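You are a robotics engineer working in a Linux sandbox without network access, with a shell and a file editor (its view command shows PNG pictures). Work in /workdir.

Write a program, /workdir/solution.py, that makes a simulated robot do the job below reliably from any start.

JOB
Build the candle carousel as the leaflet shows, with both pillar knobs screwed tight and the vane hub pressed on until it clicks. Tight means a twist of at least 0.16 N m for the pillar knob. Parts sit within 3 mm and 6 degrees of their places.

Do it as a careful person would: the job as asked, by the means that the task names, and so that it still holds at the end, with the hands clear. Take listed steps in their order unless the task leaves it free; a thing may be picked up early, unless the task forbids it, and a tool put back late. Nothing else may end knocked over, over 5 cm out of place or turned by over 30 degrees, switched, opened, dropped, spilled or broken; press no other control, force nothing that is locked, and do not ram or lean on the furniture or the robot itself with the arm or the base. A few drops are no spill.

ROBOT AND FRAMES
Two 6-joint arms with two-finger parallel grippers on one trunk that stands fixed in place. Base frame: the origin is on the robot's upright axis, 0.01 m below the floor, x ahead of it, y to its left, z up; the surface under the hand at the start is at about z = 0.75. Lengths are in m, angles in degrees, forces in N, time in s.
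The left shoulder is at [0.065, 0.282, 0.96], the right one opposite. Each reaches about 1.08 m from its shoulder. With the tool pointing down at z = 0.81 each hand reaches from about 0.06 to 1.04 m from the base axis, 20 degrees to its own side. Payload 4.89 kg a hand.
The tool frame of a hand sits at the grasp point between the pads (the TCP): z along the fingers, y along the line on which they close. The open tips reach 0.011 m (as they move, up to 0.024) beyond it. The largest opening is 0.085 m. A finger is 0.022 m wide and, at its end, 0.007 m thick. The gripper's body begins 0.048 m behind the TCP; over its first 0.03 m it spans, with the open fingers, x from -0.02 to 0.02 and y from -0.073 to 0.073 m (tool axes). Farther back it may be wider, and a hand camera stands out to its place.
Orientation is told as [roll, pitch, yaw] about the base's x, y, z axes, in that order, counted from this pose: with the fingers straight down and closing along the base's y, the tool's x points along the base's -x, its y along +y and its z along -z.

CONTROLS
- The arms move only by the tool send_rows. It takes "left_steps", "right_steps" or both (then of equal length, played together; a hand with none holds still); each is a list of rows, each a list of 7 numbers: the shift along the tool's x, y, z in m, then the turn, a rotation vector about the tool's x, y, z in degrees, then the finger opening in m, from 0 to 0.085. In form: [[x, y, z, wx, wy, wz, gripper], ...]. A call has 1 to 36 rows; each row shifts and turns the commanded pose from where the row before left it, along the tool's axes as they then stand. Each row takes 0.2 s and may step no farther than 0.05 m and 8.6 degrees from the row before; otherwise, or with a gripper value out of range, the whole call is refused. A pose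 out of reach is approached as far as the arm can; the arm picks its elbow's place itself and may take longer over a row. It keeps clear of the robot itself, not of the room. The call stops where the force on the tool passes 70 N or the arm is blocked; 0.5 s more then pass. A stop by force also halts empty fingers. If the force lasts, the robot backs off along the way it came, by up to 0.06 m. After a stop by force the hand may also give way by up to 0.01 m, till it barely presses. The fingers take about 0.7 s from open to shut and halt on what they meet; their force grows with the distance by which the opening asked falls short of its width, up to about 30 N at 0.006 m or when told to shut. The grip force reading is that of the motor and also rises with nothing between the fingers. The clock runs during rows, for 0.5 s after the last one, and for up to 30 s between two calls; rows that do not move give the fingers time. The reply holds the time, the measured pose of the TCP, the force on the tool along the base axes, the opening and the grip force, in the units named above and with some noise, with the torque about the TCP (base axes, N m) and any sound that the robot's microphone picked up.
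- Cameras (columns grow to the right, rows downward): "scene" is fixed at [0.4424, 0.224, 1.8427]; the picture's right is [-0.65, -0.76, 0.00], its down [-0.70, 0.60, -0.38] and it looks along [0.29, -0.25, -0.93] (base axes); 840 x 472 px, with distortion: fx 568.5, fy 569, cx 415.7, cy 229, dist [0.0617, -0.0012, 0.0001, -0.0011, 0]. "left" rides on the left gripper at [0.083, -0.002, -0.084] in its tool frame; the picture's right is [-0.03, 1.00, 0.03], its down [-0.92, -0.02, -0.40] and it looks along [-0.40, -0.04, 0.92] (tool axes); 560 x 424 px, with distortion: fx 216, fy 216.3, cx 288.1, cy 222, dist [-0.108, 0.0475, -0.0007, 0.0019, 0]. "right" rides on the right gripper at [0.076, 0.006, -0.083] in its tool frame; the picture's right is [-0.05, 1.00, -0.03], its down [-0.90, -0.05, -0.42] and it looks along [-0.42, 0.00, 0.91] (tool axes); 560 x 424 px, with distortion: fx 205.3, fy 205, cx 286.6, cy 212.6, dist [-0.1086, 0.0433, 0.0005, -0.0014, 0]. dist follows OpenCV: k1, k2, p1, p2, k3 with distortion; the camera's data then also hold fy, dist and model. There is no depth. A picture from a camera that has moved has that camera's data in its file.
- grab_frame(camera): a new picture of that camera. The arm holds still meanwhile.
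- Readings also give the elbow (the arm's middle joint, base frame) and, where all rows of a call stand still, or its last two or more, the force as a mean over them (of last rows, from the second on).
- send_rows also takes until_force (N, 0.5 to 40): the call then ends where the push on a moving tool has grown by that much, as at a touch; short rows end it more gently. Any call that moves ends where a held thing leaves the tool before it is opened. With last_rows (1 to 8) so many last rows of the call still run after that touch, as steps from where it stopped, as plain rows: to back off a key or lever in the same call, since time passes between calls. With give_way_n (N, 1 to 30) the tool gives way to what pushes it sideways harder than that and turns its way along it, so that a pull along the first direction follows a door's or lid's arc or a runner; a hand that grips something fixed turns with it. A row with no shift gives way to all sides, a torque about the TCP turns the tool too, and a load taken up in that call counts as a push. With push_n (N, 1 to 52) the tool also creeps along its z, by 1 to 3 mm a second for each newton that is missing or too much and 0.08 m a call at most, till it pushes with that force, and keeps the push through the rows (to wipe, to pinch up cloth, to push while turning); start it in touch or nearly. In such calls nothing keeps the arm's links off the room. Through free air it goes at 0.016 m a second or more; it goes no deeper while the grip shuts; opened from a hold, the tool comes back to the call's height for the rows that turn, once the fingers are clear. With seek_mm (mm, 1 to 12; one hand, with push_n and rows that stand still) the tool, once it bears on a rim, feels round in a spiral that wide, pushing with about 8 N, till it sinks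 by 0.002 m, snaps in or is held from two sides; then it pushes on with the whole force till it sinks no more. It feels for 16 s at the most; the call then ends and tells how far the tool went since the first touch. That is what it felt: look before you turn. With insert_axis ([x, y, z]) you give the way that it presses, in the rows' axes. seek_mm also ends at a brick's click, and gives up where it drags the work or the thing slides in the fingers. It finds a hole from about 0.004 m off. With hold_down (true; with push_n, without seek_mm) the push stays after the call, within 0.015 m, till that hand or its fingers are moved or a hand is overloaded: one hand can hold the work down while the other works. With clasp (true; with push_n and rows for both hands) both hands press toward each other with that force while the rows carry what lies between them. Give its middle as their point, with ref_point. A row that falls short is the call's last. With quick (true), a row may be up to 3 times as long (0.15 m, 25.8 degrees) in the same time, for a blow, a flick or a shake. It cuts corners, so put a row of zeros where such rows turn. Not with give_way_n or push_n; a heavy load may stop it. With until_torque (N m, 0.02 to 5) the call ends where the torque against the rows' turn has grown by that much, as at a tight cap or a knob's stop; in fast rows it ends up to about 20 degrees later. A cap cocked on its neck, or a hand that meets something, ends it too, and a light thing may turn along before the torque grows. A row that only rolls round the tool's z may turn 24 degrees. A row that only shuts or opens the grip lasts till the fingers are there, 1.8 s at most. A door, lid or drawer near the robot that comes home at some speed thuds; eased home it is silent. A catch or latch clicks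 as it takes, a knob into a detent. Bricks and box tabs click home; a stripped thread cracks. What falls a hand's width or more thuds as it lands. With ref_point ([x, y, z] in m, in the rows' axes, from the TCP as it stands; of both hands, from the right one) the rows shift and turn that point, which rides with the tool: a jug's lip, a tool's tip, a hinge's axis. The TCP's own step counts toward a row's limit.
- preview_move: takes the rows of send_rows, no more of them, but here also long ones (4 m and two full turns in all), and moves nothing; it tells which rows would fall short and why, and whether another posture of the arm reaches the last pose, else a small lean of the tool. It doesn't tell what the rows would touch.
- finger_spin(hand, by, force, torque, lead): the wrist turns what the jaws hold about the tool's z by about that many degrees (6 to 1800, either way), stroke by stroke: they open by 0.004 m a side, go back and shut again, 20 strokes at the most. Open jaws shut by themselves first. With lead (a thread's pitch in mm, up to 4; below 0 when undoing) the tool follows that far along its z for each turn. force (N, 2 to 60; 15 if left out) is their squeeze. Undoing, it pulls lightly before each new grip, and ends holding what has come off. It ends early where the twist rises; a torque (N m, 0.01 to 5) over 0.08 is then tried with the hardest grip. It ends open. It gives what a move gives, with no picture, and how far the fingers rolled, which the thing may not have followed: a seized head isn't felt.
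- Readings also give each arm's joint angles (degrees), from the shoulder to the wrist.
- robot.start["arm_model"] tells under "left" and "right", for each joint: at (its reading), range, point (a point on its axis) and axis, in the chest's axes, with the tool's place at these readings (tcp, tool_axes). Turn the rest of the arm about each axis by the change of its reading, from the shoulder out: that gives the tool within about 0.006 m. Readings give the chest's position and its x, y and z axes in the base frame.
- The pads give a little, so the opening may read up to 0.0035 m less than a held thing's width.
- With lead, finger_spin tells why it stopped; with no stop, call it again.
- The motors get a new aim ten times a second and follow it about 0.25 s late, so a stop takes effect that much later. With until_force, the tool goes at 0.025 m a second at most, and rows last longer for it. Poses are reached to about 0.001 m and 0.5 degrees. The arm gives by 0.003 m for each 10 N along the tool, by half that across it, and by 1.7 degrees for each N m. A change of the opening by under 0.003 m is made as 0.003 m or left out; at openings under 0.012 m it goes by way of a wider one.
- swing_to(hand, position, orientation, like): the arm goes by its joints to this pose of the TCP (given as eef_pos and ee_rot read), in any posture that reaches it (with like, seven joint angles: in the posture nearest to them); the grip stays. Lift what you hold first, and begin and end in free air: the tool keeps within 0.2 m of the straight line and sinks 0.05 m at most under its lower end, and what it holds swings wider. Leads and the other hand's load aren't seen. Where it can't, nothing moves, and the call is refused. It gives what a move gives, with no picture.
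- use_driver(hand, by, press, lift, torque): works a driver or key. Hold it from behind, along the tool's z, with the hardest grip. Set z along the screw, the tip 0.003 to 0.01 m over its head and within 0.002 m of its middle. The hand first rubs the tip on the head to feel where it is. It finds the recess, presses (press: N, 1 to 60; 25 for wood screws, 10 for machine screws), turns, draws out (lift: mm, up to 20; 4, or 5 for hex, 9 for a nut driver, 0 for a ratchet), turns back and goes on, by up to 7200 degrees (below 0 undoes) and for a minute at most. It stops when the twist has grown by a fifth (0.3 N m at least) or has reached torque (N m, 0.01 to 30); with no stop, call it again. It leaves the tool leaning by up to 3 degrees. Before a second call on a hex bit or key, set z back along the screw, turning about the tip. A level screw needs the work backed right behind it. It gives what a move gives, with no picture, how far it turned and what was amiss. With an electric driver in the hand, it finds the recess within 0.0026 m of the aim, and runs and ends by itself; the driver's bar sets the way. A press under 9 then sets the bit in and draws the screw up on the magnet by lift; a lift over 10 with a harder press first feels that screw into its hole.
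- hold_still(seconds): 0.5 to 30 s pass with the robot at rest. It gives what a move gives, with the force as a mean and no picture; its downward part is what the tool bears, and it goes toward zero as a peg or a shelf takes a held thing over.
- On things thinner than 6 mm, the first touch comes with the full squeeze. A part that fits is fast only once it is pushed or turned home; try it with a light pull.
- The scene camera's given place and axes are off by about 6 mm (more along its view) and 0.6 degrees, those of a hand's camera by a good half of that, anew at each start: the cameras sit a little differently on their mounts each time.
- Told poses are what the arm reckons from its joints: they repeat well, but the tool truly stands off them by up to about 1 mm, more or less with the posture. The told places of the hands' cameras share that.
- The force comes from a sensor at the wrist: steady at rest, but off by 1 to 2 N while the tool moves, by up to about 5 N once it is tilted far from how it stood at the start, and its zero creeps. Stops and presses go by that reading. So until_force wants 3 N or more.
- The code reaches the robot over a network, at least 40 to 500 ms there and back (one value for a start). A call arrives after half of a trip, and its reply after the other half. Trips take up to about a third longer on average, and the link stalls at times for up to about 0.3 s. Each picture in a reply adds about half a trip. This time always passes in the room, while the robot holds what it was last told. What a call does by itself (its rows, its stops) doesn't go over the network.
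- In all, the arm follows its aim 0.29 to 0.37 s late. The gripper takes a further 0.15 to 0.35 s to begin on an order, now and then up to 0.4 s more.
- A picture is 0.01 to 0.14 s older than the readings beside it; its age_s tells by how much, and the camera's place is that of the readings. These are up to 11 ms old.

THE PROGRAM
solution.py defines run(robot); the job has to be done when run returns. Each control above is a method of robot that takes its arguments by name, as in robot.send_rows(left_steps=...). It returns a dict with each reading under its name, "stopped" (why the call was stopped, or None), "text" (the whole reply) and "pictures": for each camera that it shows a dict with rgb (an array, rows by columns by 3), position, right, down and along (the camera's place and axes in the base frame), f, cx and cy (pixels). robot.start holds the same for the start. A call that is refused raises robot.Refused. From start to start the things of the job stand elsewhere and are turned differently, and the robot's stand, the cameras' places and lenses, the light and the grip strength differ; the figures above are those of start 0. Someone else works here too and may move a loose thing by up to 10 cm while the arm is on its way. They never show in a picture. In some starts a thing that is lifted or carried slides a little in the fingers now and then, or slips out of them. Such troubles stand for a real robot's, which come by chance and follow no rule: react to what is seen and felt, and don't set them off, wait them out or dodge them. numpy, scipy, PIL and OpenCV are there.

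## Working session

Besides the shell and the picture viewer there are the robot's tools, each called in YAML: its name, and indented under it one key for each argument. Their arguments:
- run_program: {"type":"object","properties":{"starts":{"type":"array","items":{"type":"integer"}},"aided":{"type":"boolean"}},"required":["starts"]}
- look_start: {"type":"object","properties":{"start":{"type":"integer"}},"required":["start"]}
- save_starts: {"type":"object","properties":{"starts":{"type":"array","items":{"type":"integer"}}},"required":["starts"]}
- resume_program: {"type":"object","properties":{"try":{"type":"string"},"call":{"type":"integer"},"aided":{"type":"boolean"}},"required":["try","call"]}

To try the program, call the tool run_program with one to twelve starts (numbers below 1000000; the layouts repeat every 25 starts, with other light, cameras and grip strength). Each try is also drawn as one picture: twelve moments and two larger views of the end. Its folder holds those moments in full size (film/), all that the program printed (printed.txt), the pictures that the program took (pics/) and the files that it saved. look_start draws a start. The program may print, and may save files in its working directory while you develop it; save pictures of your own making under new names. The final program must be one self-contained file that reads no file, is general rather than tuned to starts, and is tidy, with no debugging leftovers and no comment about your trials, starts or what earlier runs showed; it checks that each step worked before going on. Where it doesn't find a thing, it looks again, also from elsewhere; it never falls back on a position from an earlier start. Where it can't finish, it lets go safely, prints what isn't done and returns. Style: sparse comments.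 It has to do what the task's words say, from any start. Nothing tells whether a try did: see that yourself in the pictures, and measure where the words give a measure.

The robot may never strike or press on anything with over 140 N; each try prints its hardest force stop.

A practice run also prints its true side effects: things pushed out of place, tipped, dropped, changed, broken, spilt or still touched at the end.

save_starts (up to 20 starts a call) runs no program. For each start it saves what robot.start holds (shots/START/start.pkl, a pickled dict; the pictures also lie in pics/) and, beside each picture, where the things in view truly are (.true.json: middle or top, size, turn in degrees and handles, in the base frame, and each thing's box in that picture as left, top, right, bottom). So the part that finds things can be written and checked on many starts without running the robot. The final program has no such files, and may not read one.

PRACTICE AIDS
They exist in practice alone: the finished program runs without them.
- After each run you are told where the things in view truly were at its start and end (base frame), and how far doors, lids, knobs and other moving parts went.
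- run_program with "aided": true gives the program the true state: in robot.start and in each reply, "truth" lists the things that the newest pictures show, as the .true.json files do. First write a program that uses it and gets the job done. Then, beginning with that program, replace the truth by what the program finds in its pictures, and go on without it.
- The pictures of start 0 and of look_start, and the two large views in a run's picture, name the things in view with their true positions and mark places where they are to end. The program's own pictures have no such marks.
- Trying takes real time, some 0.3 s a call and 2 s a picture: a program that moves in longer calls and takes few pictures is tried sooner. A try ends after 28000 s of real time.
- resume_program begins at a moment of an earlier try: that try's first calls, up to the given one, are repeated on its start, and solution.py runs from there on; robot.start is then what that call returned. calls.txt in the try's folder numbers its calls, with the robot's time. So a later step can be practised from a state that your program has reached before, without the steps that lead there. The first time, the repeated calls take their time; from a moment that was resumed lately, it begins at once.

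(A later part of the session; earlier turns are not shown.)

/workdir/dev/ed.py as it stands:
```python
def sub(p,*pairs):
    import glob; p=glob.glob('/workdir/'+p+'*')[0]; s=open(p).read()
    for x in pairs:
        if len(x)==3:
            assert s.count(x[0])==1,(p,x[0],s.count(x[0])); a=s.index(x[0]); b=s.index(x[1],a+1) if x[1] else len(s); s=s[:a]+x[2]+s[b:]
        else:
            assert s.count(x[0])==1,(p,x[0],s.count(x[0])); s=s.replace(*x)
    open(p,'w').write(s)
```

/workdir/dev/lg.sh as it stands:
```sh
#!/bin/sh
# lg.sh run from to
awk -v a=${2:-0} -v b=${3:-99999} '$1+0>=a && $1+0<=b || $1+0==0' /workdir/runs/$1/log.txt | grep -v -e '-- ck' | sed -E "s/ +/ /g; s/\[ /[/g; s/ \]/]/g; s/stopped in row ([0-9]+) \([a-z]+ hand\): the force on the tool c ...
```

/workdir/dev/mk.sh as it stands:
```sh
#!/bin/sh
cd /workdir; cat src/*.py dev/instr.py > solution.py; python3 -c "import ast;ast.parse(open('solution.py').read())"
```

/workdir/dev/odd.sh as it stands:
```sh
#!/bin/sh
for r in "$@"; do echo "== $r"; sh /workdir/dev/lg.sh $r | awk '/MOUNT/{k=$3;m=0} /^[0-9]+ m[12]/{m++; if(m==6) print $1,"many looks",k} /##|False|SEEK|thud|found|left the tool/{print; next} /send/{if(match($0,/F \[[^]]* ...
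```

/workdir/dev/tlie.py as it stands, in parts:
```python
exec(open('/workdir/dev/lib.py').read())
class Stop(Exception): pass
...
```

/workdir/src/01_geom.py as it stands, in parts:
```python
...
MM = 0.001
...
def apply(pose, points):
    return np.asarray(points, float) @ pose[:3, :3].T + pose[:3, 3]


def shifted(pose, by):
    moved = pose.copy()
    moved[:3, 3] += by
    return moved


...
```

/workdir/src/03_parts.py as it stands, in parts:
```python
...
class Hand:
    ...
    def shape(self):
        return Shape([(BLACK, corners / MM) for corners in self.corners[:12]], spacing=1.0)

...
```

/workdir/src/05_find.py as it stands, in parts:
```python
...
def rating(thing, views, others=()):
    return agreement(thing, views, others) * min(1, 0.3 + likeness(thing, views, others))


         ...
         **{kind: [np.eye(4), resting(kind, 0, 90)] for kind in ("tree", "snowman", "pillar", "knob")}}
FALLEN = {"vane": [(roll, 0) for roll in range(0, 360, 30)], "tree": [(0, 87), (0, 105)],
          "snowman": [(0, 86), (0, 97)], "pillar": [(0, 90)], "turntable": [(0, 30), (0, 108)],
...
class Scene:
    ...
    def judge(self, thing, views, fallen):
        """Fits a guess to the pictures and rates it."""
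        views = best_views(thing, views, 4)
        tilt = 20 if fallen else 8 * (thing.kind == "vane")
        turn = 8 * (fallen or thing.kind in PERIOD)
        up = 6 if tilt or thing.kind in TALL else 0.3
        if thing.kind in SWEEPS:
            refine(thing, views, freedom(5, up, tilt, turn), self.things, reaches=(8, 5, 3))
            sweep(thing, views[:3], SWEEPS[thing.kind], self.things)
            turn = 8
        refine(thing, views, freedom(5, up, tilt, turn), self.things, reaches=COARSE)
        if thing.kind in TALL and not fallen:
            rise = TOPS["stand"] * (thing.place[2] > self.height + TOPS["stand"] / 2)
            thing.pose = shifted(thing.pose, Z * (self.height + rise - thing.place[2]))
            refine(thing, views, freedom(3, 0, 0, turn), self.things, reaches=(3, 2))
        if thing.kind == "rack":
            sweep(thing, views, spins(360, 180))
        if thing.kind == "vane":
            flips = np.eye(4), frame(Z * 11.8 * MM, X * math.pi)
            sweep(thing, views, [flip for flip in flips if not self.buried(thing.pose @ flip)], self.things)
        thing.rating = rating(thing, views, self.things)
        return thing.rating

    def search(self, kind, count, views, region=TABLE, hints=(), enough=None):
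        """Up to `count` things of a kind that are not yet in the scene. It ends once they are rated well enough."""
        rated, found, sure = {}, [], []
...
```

```bash
cd /workdir && cat > /tmp/e.py <<'EOF'
import sys; sys.path.insert(0,'/workdir/dev')
from ed import sub
sub('src/05',
('"tree": [(0, 87), (0, 105)]','"tree": [(0, 84), (0, 99)]'),
('''        thing.rating = rating(thing, views, self.things)
        return thing.rating
''','''        thing.rating = rating(thing, views, self.things)
        if fallen:
            thing.pose = shifted(thing.pose, Z * max(0, self.height - apply(thing.pose, thing.shape.points)[:, 2].min()))
        return thing.rating
'''))
sub('dev/tlie',
("'k':(","""'l':('048_start126',134,'tree',[954,-316.3,751.8],[-161.4,84,161.4]),
'm':('048_start129',252,'snowman',[1000.9,-41.5,754.1],[-82,76.3,-131.4]),
'n':('048_start139',132,'tree',[986.7,-169.8,751.5],[-154.3,86.8,-67.5]),
'k':("""))
EOF
python3 /tmp/e.py; rm tmp/lie_*; for k in lm n; do python3 dev/tlie.py $k > tmp/lie_$k.txt 2>&1 & done; wait; cat tmp/lie_*.txt | sed -E 's/ +/ /g' | grep -v -e Warn -e return; sh dev/lg.sh 048_start126 236 262 | cut -c1-150;  sh dev/lg.sh 048_start126 319 335 | cut -c1-150; grep -h "table seen" runs/048_start1{26,39}/log.txt
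```

```text
l 048_start126 tree [954, -316.3, 751.8] head [ 0.79 -0.6 -0.1 ] base [ 863. -136. 737.] leaf [(array([1071., -132., 739.]), np.float64(2.4))]
 there is no way to grip the tree 1s
m 048_start129 snowman [1000.9, -41.5, 754.1] head [ 0.65 -0.76 0.03] base [673. 168. 743.] leaf [(array([1004., 249., 746.]), np.float64(15.8))]
 there is no way to grip the snowman 1s
n 048_start139 tree [986.7, -169.8, 751.5] head [ 0.06 1. -0.05] base [833. -59. 739.] leaf [(array([1022., -81., 741.]), np.float64(-5.1))]
 there is no way to grip the tree 2s
237 release at [704.2 -286.5 .2] F [-.6 -1.8 3.6] g19.2 31.9
240 confirm pillar True .70 moved [2.1 -.1 0] err[0 .4 -.6] 
240 PICK snowman right [936.6 -333.3 754.8] tool [0 5 -72.7] cost 3.6 
245 confirm snowman True .68 moved [.8 -.9 0] err[.9 .4 -2.1] tilt 80.0/82
248 confirm snowman True .62 moved [.2 -.6 0] err[1.2 -.1 -2.1] tilt 80.0/82
250 send r {uf6} F [-.1 -.5 .3] g38.4 z781.6 STOP1
251 ## Trying again: the fingers met something beside the snowman.
251 ## Looking for the snowman.
261 found snowman [937.2 -333.1 754.9] [47 75.3 -25.3] err[.7 1.6 -1.9] tilt 80.0/82
261 PICK snowman right [937.2 -333.1 754.9] tool [0 -5 106.8] cost 3.7 
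319 found snowman [937.1 -333.4 755.3] [47 75.3 -25.2] err[.7 1.3 -1.5] tilt 80.0/82
319 PICK snowman right [937.1 -333.4 755.3] tool [0 -5 106.9] cost 5.6 
322 confirm snowman True .73 moved [-1.1 -.3 0] err[-.6 1 -1.5] tilt 80.0/82
325 confirm snowman True .59 moved [-.2 0 0] err[-.9 .9 -1.5] tilt 80.0/82
329 trim 2 [-.2 .1 -.5] drift [-.3 -.3 .6]
330 opening 23.2 force 32.1
331 SET snowman [658.9 -30.5 749.4]
332 carry snowman minx-edge 35 ends 35 top 210 legs 3
43 94s table seen 0.7385 felt 0.7374
43 95s table seen 0.7387 felt 0.7389
```

```bash
cd /workdir && cat > /tmp/e.py <<'EOF'
import sys; sys.path.insert(0,'/workdir/dev')
from ed import sub
sub('src/05',
('''        if fallen:
            thing.pose = shifted(thing.pose, Z * max(0, self.height - apply(thing.pose, thing.shape.points)[:, 2].min()))
''','''        depth = self.height - apply(thing.pose, thing.shape.points)[:, 2].min()
        if fallen and depth > 0:
            thing.pose = shifted(thing.pose, Z * min(depth, 2 * MM))
'''))
EOF
python3 /tmp/e.py; grep -h "found vane" runs/0[34]*/log.txt | cut -c1-120 | sed -E 's/ +/ /g' | head -30; awk 'length>120{print FILENAME": "FNR}' src/*.py
```

```text
656 1344s found vane [619.1 44.8 749.6] [-35.6 8.8 80.6] err[ 0.9 -0.4 -0.1] tilt 36.6/35
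821 1635s found vane [715.7 66.2 751.5] [-32.9 8.5 82.6] err[-0. 0.2 2.2] tilt 33.9/35
209 316s found vane [898.9 176.6 759.7] [-35.6 9.1 -14.9] err[-1.2 -0.6 0.8] tilt 36.6/35
639 1235s found vane [879.6 278.7 749.2] [-36.2 8.3 128. ] err[-0.2 -0.1 1. ] tilt 37.0/35
661 1272s found vane [879.9 279. 750. ] [-36.3 8.5 128.3] err[-0.1 0.1 1.6] tilt 37.1/35
688 1316s found vane [883.9 282.8 749.7] [-36.1 8.6 130.9] err[-0.7 0.4 1.2] tilt 37.0/35
711 1355s found vane [883.9 282.4 749.3] [-36.8 8.5 130.8] err[-0.6 0.1 0.9] tilt 37.7/35
731 1385s found vane [1050.1 237.8 750. ] [-35.5 8.7 35. ] err[-0.2 -0.3 1.5] tilt 36.4/35
790 1477s found vane [886.2 284.7 749.8] [-35.9 8.5 132.4] err[-0.1 -0.4 1.4] tilt 36.8/35
816 1516s found vane [889.4 288.1 749.1] [-36.2 8.5 134.4] err[-0.1 -0.2 0.7] tilt 37.0/35
836 1547s found vane [1051.5 235.3 750.6] [-35.7 8.8 36.5] err[-0.5 0.1 1.9] tilt 36.6/35
856 1579s found vane [1052.7 233.9 750.5] [-35.9 8.8 37.5] err[-0.8 -0.6 1.8] tilt 36.8/35
880 1621s found vane [889.5 288.1 749.9] [-36.4 8.7 134.2] err[ 0. -0.1 1.3] tilt 37.3/35
911 1667s found vane [1054.9 231.6 750.8] [-37.1 8.9 39.2] err[-0.5 0.2 2. ] tilt 38.0/35
932 1700s found vane [890. 289. 749.7] [-36. 8.5 134.7] err[-0.7 -0.5 1.3] tilt 36.8/35
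74 185s found vane [849.9 159.1 749.4] [-35.2 8.8 178. ] err[-0.2 -0.1 0.8] tilt 36.1/35
106 254s found vane [ 702.4 -208.3 749.2] [-35.6 8.7 -94.2] err[-0.2 0.6 0.7] tilt 36.5/35
135 320s found vane [850. 158.5 749.3] [-35.9 8.8 177.3] err[-0.1 -0.1 0.7] tilt 36.8/35
167 391s found vane [ 702.1 -208.3 749. ] [-35.4 8.8 -94. ] err[-0.4 0.6 0.4] tilt 36.4/35
197 455s found vane [849.6 159.7 749.3] [-36.3 8.9 176.9] err[-0.5 0.3 0.5] tilt 37.2/35
226 514s found vane [850.1 158.3 749. ] [-35.3 8.4 177.3] err[-0. -0.3 0.7] tilt 36.1/35
258 585s found vane [ 702.1 -208. 749.2] [-35.4 8.7 -94. ] err[-0.4 0.9 0.7] tilt 36.4/35
287 643s found vane [ 701.5 -207.4 749.4] [-34.7 8.9 -93.9] err[0.1 1.5 0.7] tilt 35.7/35
318 711s found vane [849.7 158.6 749.2] [-36.8 8.9 177.2] err[-0.4 0.1 0.4] tilt 37.7/35
350 777s found vane [ 701.6 -207.6 749.1] [-35. 9. -93.8] err[0.3 1.3 0.4] tilt 36.0/35
382 844s found vane [850. 158.1 750.6] [-33. 8.8 176.9] err[-0.1 -0.1 2.1] tilt 34.1/35
413 911s found vane [849.8 158.2 749.5] [-36.3 9. 176.6] err[-0.3 0.1 0.8] tilt 37.3/35
444 980s found vane [849.6 159.1 749.6] [-36.5 9.1 176.5] err[-0.4 0. 0.7] tilt 37.5/35
471 1037s found vane [910.8 -94.9 750.7] [-34.6 8.9 -29. ] err[-1. 1.3 2. ] tilt 35.6/35
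68 123s found vane [1046.3 242. 749.6] [-35.4 8.9 31.9] err[-0.5 -0.2 0.9] tilt 36.3/35
```

```bash
cd /workdir && sed -i 's/        if fallen and depth > 0:/        if fallen and depth > 0 and thing.kind != "vane":/' src/05_find.py && sh dev/mk.sh
```

```text
(no output)
```

run_program:
  starts: [146,149,145,130,131,133]
  aided: true

```text
start 146: the program ran to its end; ended at 1927 s after 971 calls; force stops 0; side effects: none; picture: runs/049_start146/film.png
truly, at the start (base frame, m): carousel base middle [0.857, -0.012, 0.808], turned -115.0 degrees; turntable middle [0.982, -0.407, 0.809], turned -171.0 degrees; snowman middle [0.834, -0.216, 0.76], turned 165.0 degrees; fir tree middle [0.664, -0.13, 0.76], turned -78.0 degrees; fir tree middle [0.707, -0.428, 0.76], turned 161.0 degrees; pillar middle [0.905, -0.248, 0.798], turned 128.0 degrees; pillar middle [0.917, -0.285, 0.798], turned -50.0 degrees; crossbar middle [0.655, 0.017, 0.736], turned 78.0 degrees; vane middle [0.706, 0.429, 0.737], turned 64.0 degrees; vane middle [0.808, 0.261, 0.752], turned -9.0 degrees; vane middle [0.795, 0.152, 0.737], turned 3.0 degrees; vane middle [1.057, 0.294, 0.737], turned -99.0 degrees; vane middle [0.965, 0.308, 0.737], turned 67.0 degrees; vane middle [1.002, 0.16, 0.737], turned -31.0 degrees; cream tealight middle [0.598, -0.384, 0.738], turned 35.0 degrees; cream tealight middle [0.784, -0.322, 0.738], turned 109.0 degrees
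truly, at the end (base frame, m): carousel base middle [0.795, -0.026, 0.808], turned -72.0 degrees; turntable middle [0.796, -0.027, 0.831], turned 40.0 degrees; snowman middle [0.77, -0.031, 0.812], turned 178.0 degrees; fir tree middle [0.805, -0.001, 0.812], turned 142.0 degrees; fir tree middle [0.813, -0.047, 0.812], turned -55.0 degrees; pillar middle [0.819, -0.096, 0.808], turned -170.0 degrees; pillar middle [0.772, 0.044, 0.808], turned -122.0 degrees; crossbar middle [0.796, -0.027, 0.87], turned -71.0 degrees; vane middle [0.86, -0.006, 0.911], turned 18.0 degrees; vane middle [0.81, 0.038, 0.912], turned 78.0 degrees; vane middle [0.783, -0.093, 0.912], turned -102.0 degrees; vane middle [0.734, -0.048, 0.913], turned -162.0 degrees; vane middle [0.747, 0.017, 0.913], turned 138.0 degrees; vane middle [0.846, -0.072, 0.911], turned -42.0 degrees; cream tealight middle [0.83, 0.041, 0.76], turned 99.0 degrees; cream tealight middle [0.864, -0.06, 0.76], turned 113.0 degrees
The carousel is built.
something has been moved x1; no free way for the right arm x1; the hub slipped out of the fingers x1;

start 149: the program ran to its end; ended at 1472 s after 789 calls; force stops 0; side effects: none; picture: runs/049_start149/film.png
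truly, at the start (base frame, m): carousel base middle [0.796, -0.026, 0.822], turned -97.0 degrees; turntable middle [0.981, -0.323, 0.835], turned -94.0 degrees; snowman middle [0.798, -0.441, 0.774], turned -123.0 degrees; fir tree middle [1.011, 0.02, 0.774], turned 67.0 degrees; fir tree middle [0.682, -0.255, 0.774], turned -72.0 degrees; pillar middle [0.975, -0.193, 0.812], turned -127.0 degrees; pillar middle [0.996, -0.257, 0.812], turned 84.0 degrees; crossbar middle [0.661, -0.024, 0.75], turned -82.0 degrees; vane middle [0.646, 0.277, 0.766], turned 23.0 degrees; vane middle [0.626, 0.388, 0.75], turned -40.0 degrees; vane middle [0.719, 0.185, 0.75], turned -73.0 degrees; vane middle [0.941, 0.229, 0.75], turned 91.0 degrees; vane middle [0.84, 0.263, 0.766], turned -5.0 degrees; vane middle [0.834, 0.191, 0.766], turned -5.0 degrees; cream tealight middle [0.757, -0.268, 0.752], turned 57.0 degrees; cream tealight middle [0.658, -0.177, 0.752], turned -170.0 degrees
truly, at the end (base frame, m): carousel base middle [0.793, -0.011, 0.822], turned -79.0 degrees; turntable middle [0.794, -0.011, 0.845], turned 135.0 degrees; snowman middle [0.768, -0.004, 0.826], turned -109.0 degrees; fir tree middle [0.812, 0.007, 0.826], turned -40.0 degrees; fir tree middle [0.801, -0.037, 0.826], turned 33.0 degrees; pillar middle [0.779, 0.062, 0.822], turned -131.0 degrees; pillar middle [0.808, -0.083, 0.822], turned 154.0 degrees; crossbar middle [0.794, -0.011, 0.884], turned -79.0 degrees; vane middle [0.827, 0.045, 0.926], turned 59.0 degrees; vane middle [0.759, -0.069, 0.925], turned -121.0 degrees; vane middle [0.826, -0.07, 0.926], turned -61.0 degrees; vane middle [0.86, -0.013, 0.926], turned -1.0 degrees; vane middle [0.727, -0.011, 0.926], turned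 179.0 degrees; vane middle [0.761, 0.046, 0.926], turned 119.0 degrees; cream tealight middle [0.751, -0.073, 0.774], turned 97.0 degrees; cream tealight middle [0.731, 0.031, 0.774], turned -158.0 degrees
The carousel is built.

start 145: the program ran to its end; ended at 1580 s after 787 calls; force stops 0; side effects: none; picture: runs/049_start145/film.png
truly, at the start (base frame, m): carousel base middle [0.829, 0.06, 0.827], turned -83.0 degrees; turntable middle [1.021, -0.298, 0.828], turned 166.0 degrees; snowman middle [0.756, -0.17, 0.779], turned -7.0 degrees; fir tree middle [1.042, -0.158, 0.779], turned 108.0 degrees; fir tree middle [0.683, -0.16, 0.779], turned -130.0 degrees; pillar middle [0.95, -0.139, 0.817], turned -119.0 degrees; pillar middle [0.917, -0.199, 0.817], turned 170.0 degrees; crossbar middle [0.698, 0.018, 0.755], turned -83.0 degrees; vane middle [0.724, 0.474, 0.756], turned 104.0 degrees; vane middle [0.694, 0.285, 0.771], turned -3.0 degrees; vane middle [0.642, 0.483, 0.756], turned 97.0 degrees; vane middle [1.005, 0.184, 0.756], turned 96.0 degrees; vane middle [0.981, 0.427, 0.756], turned -33.0 degrees; vane middle [1.022, 0.285, 0.756], turned 5.0 degrees; cream tealight middle [0.68, -0.105, 0.757], turned -154.0 degrees; cream tealight middle [0.747, -0.3, 0.757], turned -163.0 degrees
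truly, at the end (base frame, m): carousel base middle [0.756, 0.063, 0.827], turned -53.0 degrees; turntable middle [0.756, 0.063, 0.85], turned 118.0 degrees; snowman middle [0.779, 0.075, 0.831], turned -55.0 degrees; fir tree middle [0.754, 0.036, 0.831], turned 150.0 degrees; fir tree middle [0.733, 0.077, 0.831], turned -132.0 degrees; pillar middle [0.711, 0.122, 0.827], turned -91.0 degrees; pillar middle [0.801, 0.004, 0.827], turned -108.0 degrees; crossbar middle [0.755, 0.063, 0.889], turned 127.0 degrees; vane middle [0.817, 0.037, 0.931], turned -23.0 degrees; vane middle [0.809, 0.103, 0.931], turned 37.0 degrees; vane middle [0.703, 0.023, 0.931], turned -143.0 degrees; vane middle [0.694, 0.088, 0.931], turned 157.0 degrees; vane middle [0.747, 0.129, 0.931], turned 97.0 degrees; vane middle [0.764, -0.003, 0.931], turned -83.0 degrees; cream tealight middle [0.746, -0.012, 0.779], turned -131.0 degrees; cream tealight middle [0.767, 0.137, 0.779], turned -111.0 degrees
The carousel is built.

start 130: the program ran to its end; ended at 2123 s after 972 calls; force stops 0; side effects: none; picture: runs/049_start130/film.png
truly, at the start (base frame, m): carousel base middle [0.82, 0.018, 0.827], turned -87.0 degrees; turntable middle [0.873, -0.384, 0.828], turned 23.0 degrees; snowman middle [0.962, 0.022, 0.779], turned -172.0 degrees; fir tree middle [0.982, -0.08, 0.779], turned 160.0 degrees; fir tree middle [0.686, -0.364, 0.779], turned 82.0 degrees; pillar middle [0.963, -0.161, 0.817], turned 129.0 degrees; pillar middle [0.926, -0.224, 0.817], turned -69.0 degrees; crossbar middle [0.644, 0.063, 0.755], turned 97.0 degrees; vane middle [0.717, 0.411, 0.756], turned 81.0 degrees; vane middle [0.619, 0.385, 0.758], turned -161.0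 degrees; vane middle [0.598, 0.217, 0.756], turned 85.0 degrees; vane middle [0.996, 0.401, 0.756], turned -81.0 degrees; vane middle [0.849, 0.278, 0.771], turned 14.0 degrees; vane middle [0.866, 0.208, 0.771], turned 14.0 degrees; cream tealight middle [0.717, -0.271, 0.757], turned 46.0 degrees; cream tealight middle [0.807, -0.254, 0.757], turned 180.0 degrees
truly, at the end (base frame, m): carousel base middle [0.798, 0.008, 0.827], turned -57.0 degrees; turntable middle [0.798, 0.008, 0.85], turned -78.0 degrees; snowman middle [0.772, 0.002, 0.831], turned -114.0 degrees; fir tree middle [0.816, -0.012, 0.831], turned 126.0 degrees; fir tree middle [0.806, 0.033, 0.831], turned -27.0 degrees; pillar middle [0.838, -0.054, 0.827], turned -156.0 degrees; pillar middle [0.758, 0.071, 0.827], turned -96.0 degrees; crossbar middle [0.798, 0.008, 0.889], turned 122.0 degrees; vane middle [0.744, -0.032, 0.931], turned -143.0 degrees; vane middle [0.737, 0.034, 0.931], turned 157.0 degrees; vane middle [0.859, -0.019, 0.931], turned -23.0 degrees; vane middle [0.805, -0.058, 0.931], turned -83.0 degrees; vane middle [0.79, 0.074, 0.931], turned 97.0 degrees; vane middle [0.851, 0.047, 0.931], turned 37.0 degrees; cream tealight middle [0.814, 0.083, 0.779], turned 139.0 degrees; cream tealight middle [0.724, 0.025, 0.779], turned -175.0 degrees
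The carousel is built.
something has been moved x1;

start 131: the program ran to its end; ended at 1763 s after 846 calls; force stops 0; side effects: none; picture: runs/049_start131/film.png
truly, at the start (base frame, m): carousel base middle [0.839, 0.102, 0.822], turned -5.0 degrees; turntable middle [0.964, -0.263, 0.823], turned -119.0 degrees; snowman middle [0.998, -0.112, 0.774], turned -165.0 degrees; fir tree middle [0.873, -0.352, 0.774], turned 44.0 degrees; fir tree middle [0.715, -0.321, 0.774], turned 84.0 degrees; pillar middle [0.868, -0.09, 0.812], turned 60.0 degrees; pillar middle [0.894, -0.127, 0.812], turned -49.0 degrees; crossbar middle [0.687, 0.109, 0.75], turned 83.0 degrees; vane middle [0.679, 0.532, 0.75], turned -10.0 degrees; vane middle [0.738, 0.313, 0.766], turned -6.0 degrees; vane middle [0.73, 0.242, 0.766], turned -6.0 degrees; vane middle [0.786, 0.477, 0.75], turned 87.0 degrees; vane middle [0.942, 0.314, 0.75], turned 87.0 degrees; vane middle [0.915, 0.449, 0.75], turned 75.0 degrees; cream tealight middle [0.646, -0.032, 0.752], turned -58.0 degrees; cream tealight middle [0.607, 0.086, 0.752], turned -151.0 degrees
truly, at the end (base frame, m): carousel base middle [0.766, 0.051, 0.822], turned -45.0 degrees; turntable middle [0.766, 0.051, 0.845], turned 73.0 degrees; snowman middle [0.747, 0.032, 0.825], turned -166.0 degrees; fir tree middle [0.76, 0.077, 0.825], turned -32.0 degrees; fir tree middle [0.791, 0.043, 0.826], turned -82.0 degrees; pillar middle [0.715, 0.104, 0.822], turned 53.0 degrees; pillar middle [0.818, -0.002, 0.822], turned 9.0 degrees; crossbar middle [0.766, 0.051, 0.884], turned -46.0 degrees; vane middle [0.832, 0.052, 0.926], turned 1.0 degrees; vane middle [0.733, -0.007, 0.925],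 turned -119.0 degrees; vane middle [0.797, 0.109, 0.926], turned 61.0 degrees; vane middle [0.799, -0.006, 0.926], turned -59.0 degrees; vane middle [0.698, 0.05, 0.925], turned -179.0 degrees; vane middle [0.731, 0.108, 0.925], turned 121.0 degrees; cream tealight middle [0.767, 0.126, 0.774], turned -74.0 degrees; cream tealight middle [0.766, -0.025, 0.774], turned -150.0 degrees
The carousel is built.

start 133: the program ran to its end; ended at 1713 s after 809 calls; force stops 0; side effects: none; picture: runs/049_start133/film.png
truly, at the start (base frame, m): carousel base middle [0.845, 0.046, 0.816], turned 2.0 degrees; turntable middle [0.986, -0.173, 0.817], turned 91.0 degrees; snowman middle [0.684, 0.057, 0.768], turned 27.0 degrees; fir tree middle [0.833, -0.145, 0.768], turned -146.0 degrees; fir tree middle [0.681, -0.217, 0.768], turned -127.0 degrees; pillar middle [1.053, -0.048, 0.806], turned 169.0 degrees; pillar middle [1.081, -0.112, 0.806], turned -180.0 degrees; crossbar middle [0.646, -0.028, 0.744], turned -66.0 degrees; vane middle [0.578, 0.285, 0.745], turned -87.0 degrees; vane middle [0.688, 0.469, 0.745], turned 154.0 degrees; vane middle [0.693, 0.184, 0.76], turned 16.0 degrees; vane middle [0.853, 0.45, 0.745], turned 77.0 degrees; vane middle [0.705, 0.318, 0.745], turned 56.0 degrees; vane middle [0.867, 0.227, 0.76], turned 15.0 degrees; cream tealight middle [0.73, -0.275, 0.746], turned 32.0 degrees; cream tealight middle [0.859, -0.225, 0.746], turned -13.0 degrees
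truly, at the end (base frame, m): carousel base middle [0.779, 0.015, 0.816], turned -71.0 degrees; turntable middle [0.779, 0.016, 0.839], turned 86.0 degrees; snowman middle [0.755, 0.006, 0.82], turned 18.0 degrees; fir tree middle [0.806, 0.014, 0.821], turned 62.0 degrees; fir tree middle [0.767, 0.04, 0.82], turned 165.0 degrees; pillar middle [0.804, -0.055, 0.816], turned -171.0 degrees; pillar middle [0.755, 0.085, 0.816], turned 146.0 degrees; crossbar middle [0.779, 0.015, 0.878], turned -71.0 degrees; vane middle [0.714, 0.031, 0.92], turned 168.0 degrees; vane middle [0.824, 0.065, 0.92], turned 48.0 degrees; vane middle [0.759, 0.08, 0.92], turned 108.0 degrees; vane middle [0.799, -0.047, 0.921], turned -72.0 degrees; vane middle [0.844, 0.002, 0.921], turned -12.0 degrees; vane middle [0.734, -0.033, 0.921], turned -132.0 degrees; cream tealight middle [0.746, -0.053, 0.768], turned 79.0 degrees; cream tealight middle [0.711, 0.047, 0.768], turned -38.0 degrees
The carousel is built.
```

```bash
cd /workdir; sh dev/odd.sh 049_start146 049_start149 049_start145 049_start130 049_start131 049_start133 | cut -c1-110; grep -h " fing " runs/049_*/log.txt | sed -E "s/\{[^}]*\}//; s/ +/ /g" | cut -c1-150; grep -h carry runs/049_*/log.txt | awk '$6<$8-10 && $6<20' | sed -E 's/ +/ /g'; grep -h carry runs/049_*/log.txt | wc -l
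```

```text
== 049_start146
175 confirm tealight False .00 moved [0 0 0] 
175 confirm tealight False .00 moved [0 0 0] 
176 ## Trying again: something has been moved.
176 ## Looking for the tealight.
188 found tealight [605.8 -482.5 730.3] [0 0 0] err[-.2 -.5 .3] 
493 send r SEEK F [-1.1 1.3 8.7] g24.1 z891.8 
497 ## Trying again: no free way for the right arm.
611 ## Trying again: the hub slipped out of the fingers.
611 ## Looking for the hub.
612 send r {} F [-.4 -.8 -.3] g0.0 z860.5 stopped in row 3 (right hand): the held thing left the tool
626 found hub [619.6 -246.6 730.4] [0 0 -6.1] -
777 confirm vane False .13 moved [0 0 0] err[5.9 -4.2 .9] tilt 76.1/77
777 ## Looking for the vane.
789 found vane [724.3 105.3 735.9] [-75.9 -3.8 -159] err[.2 .3 -1.4] tilt 75.9/77
854 ## Looking for the vane.
866 found vane [749.7 147.9 742.5] [-33.2 9.4 3.2] err[.6 0 .3] tilt 34.3/35
916 ## Looking for the vane.
928 found vane [948.9 265.9 741.2] [-34 8.3 67.1] err[.4 1 -.1] tilt 34.9/35
967 many looks vane
967 ## The carousel is built.
== 049_start149
383 send r SEEK F [.2 -.5 -.5] g22.8 z966.2 stopped in row 2 (right hand): it sank and bears again, or is held
785 many looks vane
785 ## The carousel is built.
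== 049_start145
783 many looks vane
783 ## The carousel is built.
== 049_start130
336 confirm snowman False .18 moved [0 0 0] err[.8 -2.1 1] 
336 confirm snowman False .18 moved [0 0 0] err[.8 -2.1 1] 
337 ## Trying again: something has been moved.
337 ## Looking for the snowman.
349 found snowman [961.7 21.2 749.9] [0 0 0] err[-.3 -.8 .9] 
356 confirm snowman False .15 moved [0 0 0] err[1.3 -2.1 .9] 
541 send r SEEK F [-.6 -4.6 6.9] g24.4 z925.9 
601 send r SEEK F [-.6 3.7 6.5] g25.2 z926.5 
877 ## Looking for the vane.
888 found vane [662.8 399.8 757.5] [-62.9 -.4 -162.3] err[.6 -1.7 .1] tilt 62.9/62
968 many looks vane
968 ## The carousel is built.
== 049_start131
798 ## Looking for the vane.
806 found vane [904.9 404.2 754.7] [-34.1 8.3 75.7] err[-.2 .2 .3] tilt 35.0/35
842 many looks vane
842 ## The carousel is built.
== 049_start133
477 send l SEEK F [.1 .7 .5] g23.9 z899.0 stopped in row 2 (left hand): it sank and bears again, or is held fr
553 send r SEEK F [-1 .9 1.9] g24.8 z914.7 stopped in row 2 (right hand): it sank and bears again, or is held 
805 many looks vane
805 ## The carousel is built.
542 1035s fing r F [-0.4 -0.5 -1.1] g37.6 z921.8 
543 1100s fing r F [-0.1 0.3 -0.8] g37.6 z918.9 
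544 1137s fing r F [ 0.2 0. -0.9] g37.6 z918.9 the twist at the wrist rose to the torque asked for 
602 1296s fing r F [-0.2 0.1 -0.7] g38.0 z924.5 
603 1360s fing r F [-0.4 0.8 -1.2] g37.6 z922.4 
604 1395s fing r F [ 0.5 0.7 -1. ] g37.6 z922.0 the twist at the wrist rose to the torque asked for 
519 951s fing l F [-0.2 0.4 -0.1] g38.0 z918.4 
520 1016s fing l F [-0.1 0.1 0. ] g38.0 z916.5 
521 1052s fing l F [-0.4 -0.5 -0.4] g37.6 z916.1 the twist at the wrist rose to the torque asked for 
569 1189s fing r F [ 0.6 -0.3 -0.4] g38.0 z919.7 
570 1254s fing r F [ 1. -0.3 -0.2] g38.0 z916.6 
571 1299s fing r F [ 0.3 0. -0.1] g37.6 z915.9 the twist at the wrist rose to the torque asked for 
507 914s fing l F [-0.1 0.4 0.1] g37.6 z910.9 
508 979s fing l F [ 0.3 0. -0.1] g37.6 z909.1 
509 1016s fing l F [-0.1 -0.4 0. ] g37.6 z908.3 the twist at the wrist rose to the torque asked for 
554 1162s fing r F [-0.6 -0.1 0.2] g37.6 z912.2 
555 1227s fing r F [-1.1 -0.1 0.6] g37.6 z909.6 
556 1262s fing r F [0. 0.2 0.3] g37.6 z908.7 the twist at the wrist rose to the torque asked for 
505 881s fing r F [ 0. 0.3 -0.6] g37.6 z925.7 
506 946s fing r F [-0.1 -0.1 0. ] g37.6 z923.1 
507 983s fing r F [ 0.2 -0.1 -0.6] g37.6 z921.9 the twist at the wrist rose to the torque asked for 
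540 1091s fing r F [ 0.4 -0.3 -0.4] g38.0 z923.8 
541 1156s fing r F [ 0.3 -0.2 -0.5] g38.0 z921.6 
542 1193s fing r F [ 0.1 -0.7 -0.5] g37.6 z921.6 the twist at the wrist rose to the torque asked for 
529 923s fing l F [-0.2 0.1 0.3] g38.0 z906.0 
530 985s fing l F [-0.5 -0.4 0.1] g38.0 z903.6 
531 1019s fing l F [-0.9 0.1 -0.1] g38.0 z903.6 the twist at the wrist rose to the torque asked for 
594 1174s fing r F [-0.1 -0.3 -0.1] g38.0 z907.3 
595 1236s fing r F [-0.2 -0.5 0.1] g38.0 z905.0 
596 1271s fing r F [ 0. -0.1 -0.3] g38.0 z904.7 the twist at the wrist rose to the torque asked for 
515 836s fing r F [ 0.1 -0.2 0.3] g37.5 z917.9 
516 898s fing r F [ 0.4 -0.6 0.3] g37.5 z915.1 
517 933s fing r F [ 0.6 -0.7 0.1] g37.3 z914.7 the twist at the wrist rose to the torque asked for 
547 1042s fing r F [ 0.5 -0.3 0. ] g37.3 z917.1 
548 1105s fing r F [ 0.8 -0.7 -0.2] g37.3 z914.9 
549 1139s fing r F [ 0.5 -0.9 -0.1] g37.3 z914.6 the twist at the wrist rose to the torque asked for 
134
```

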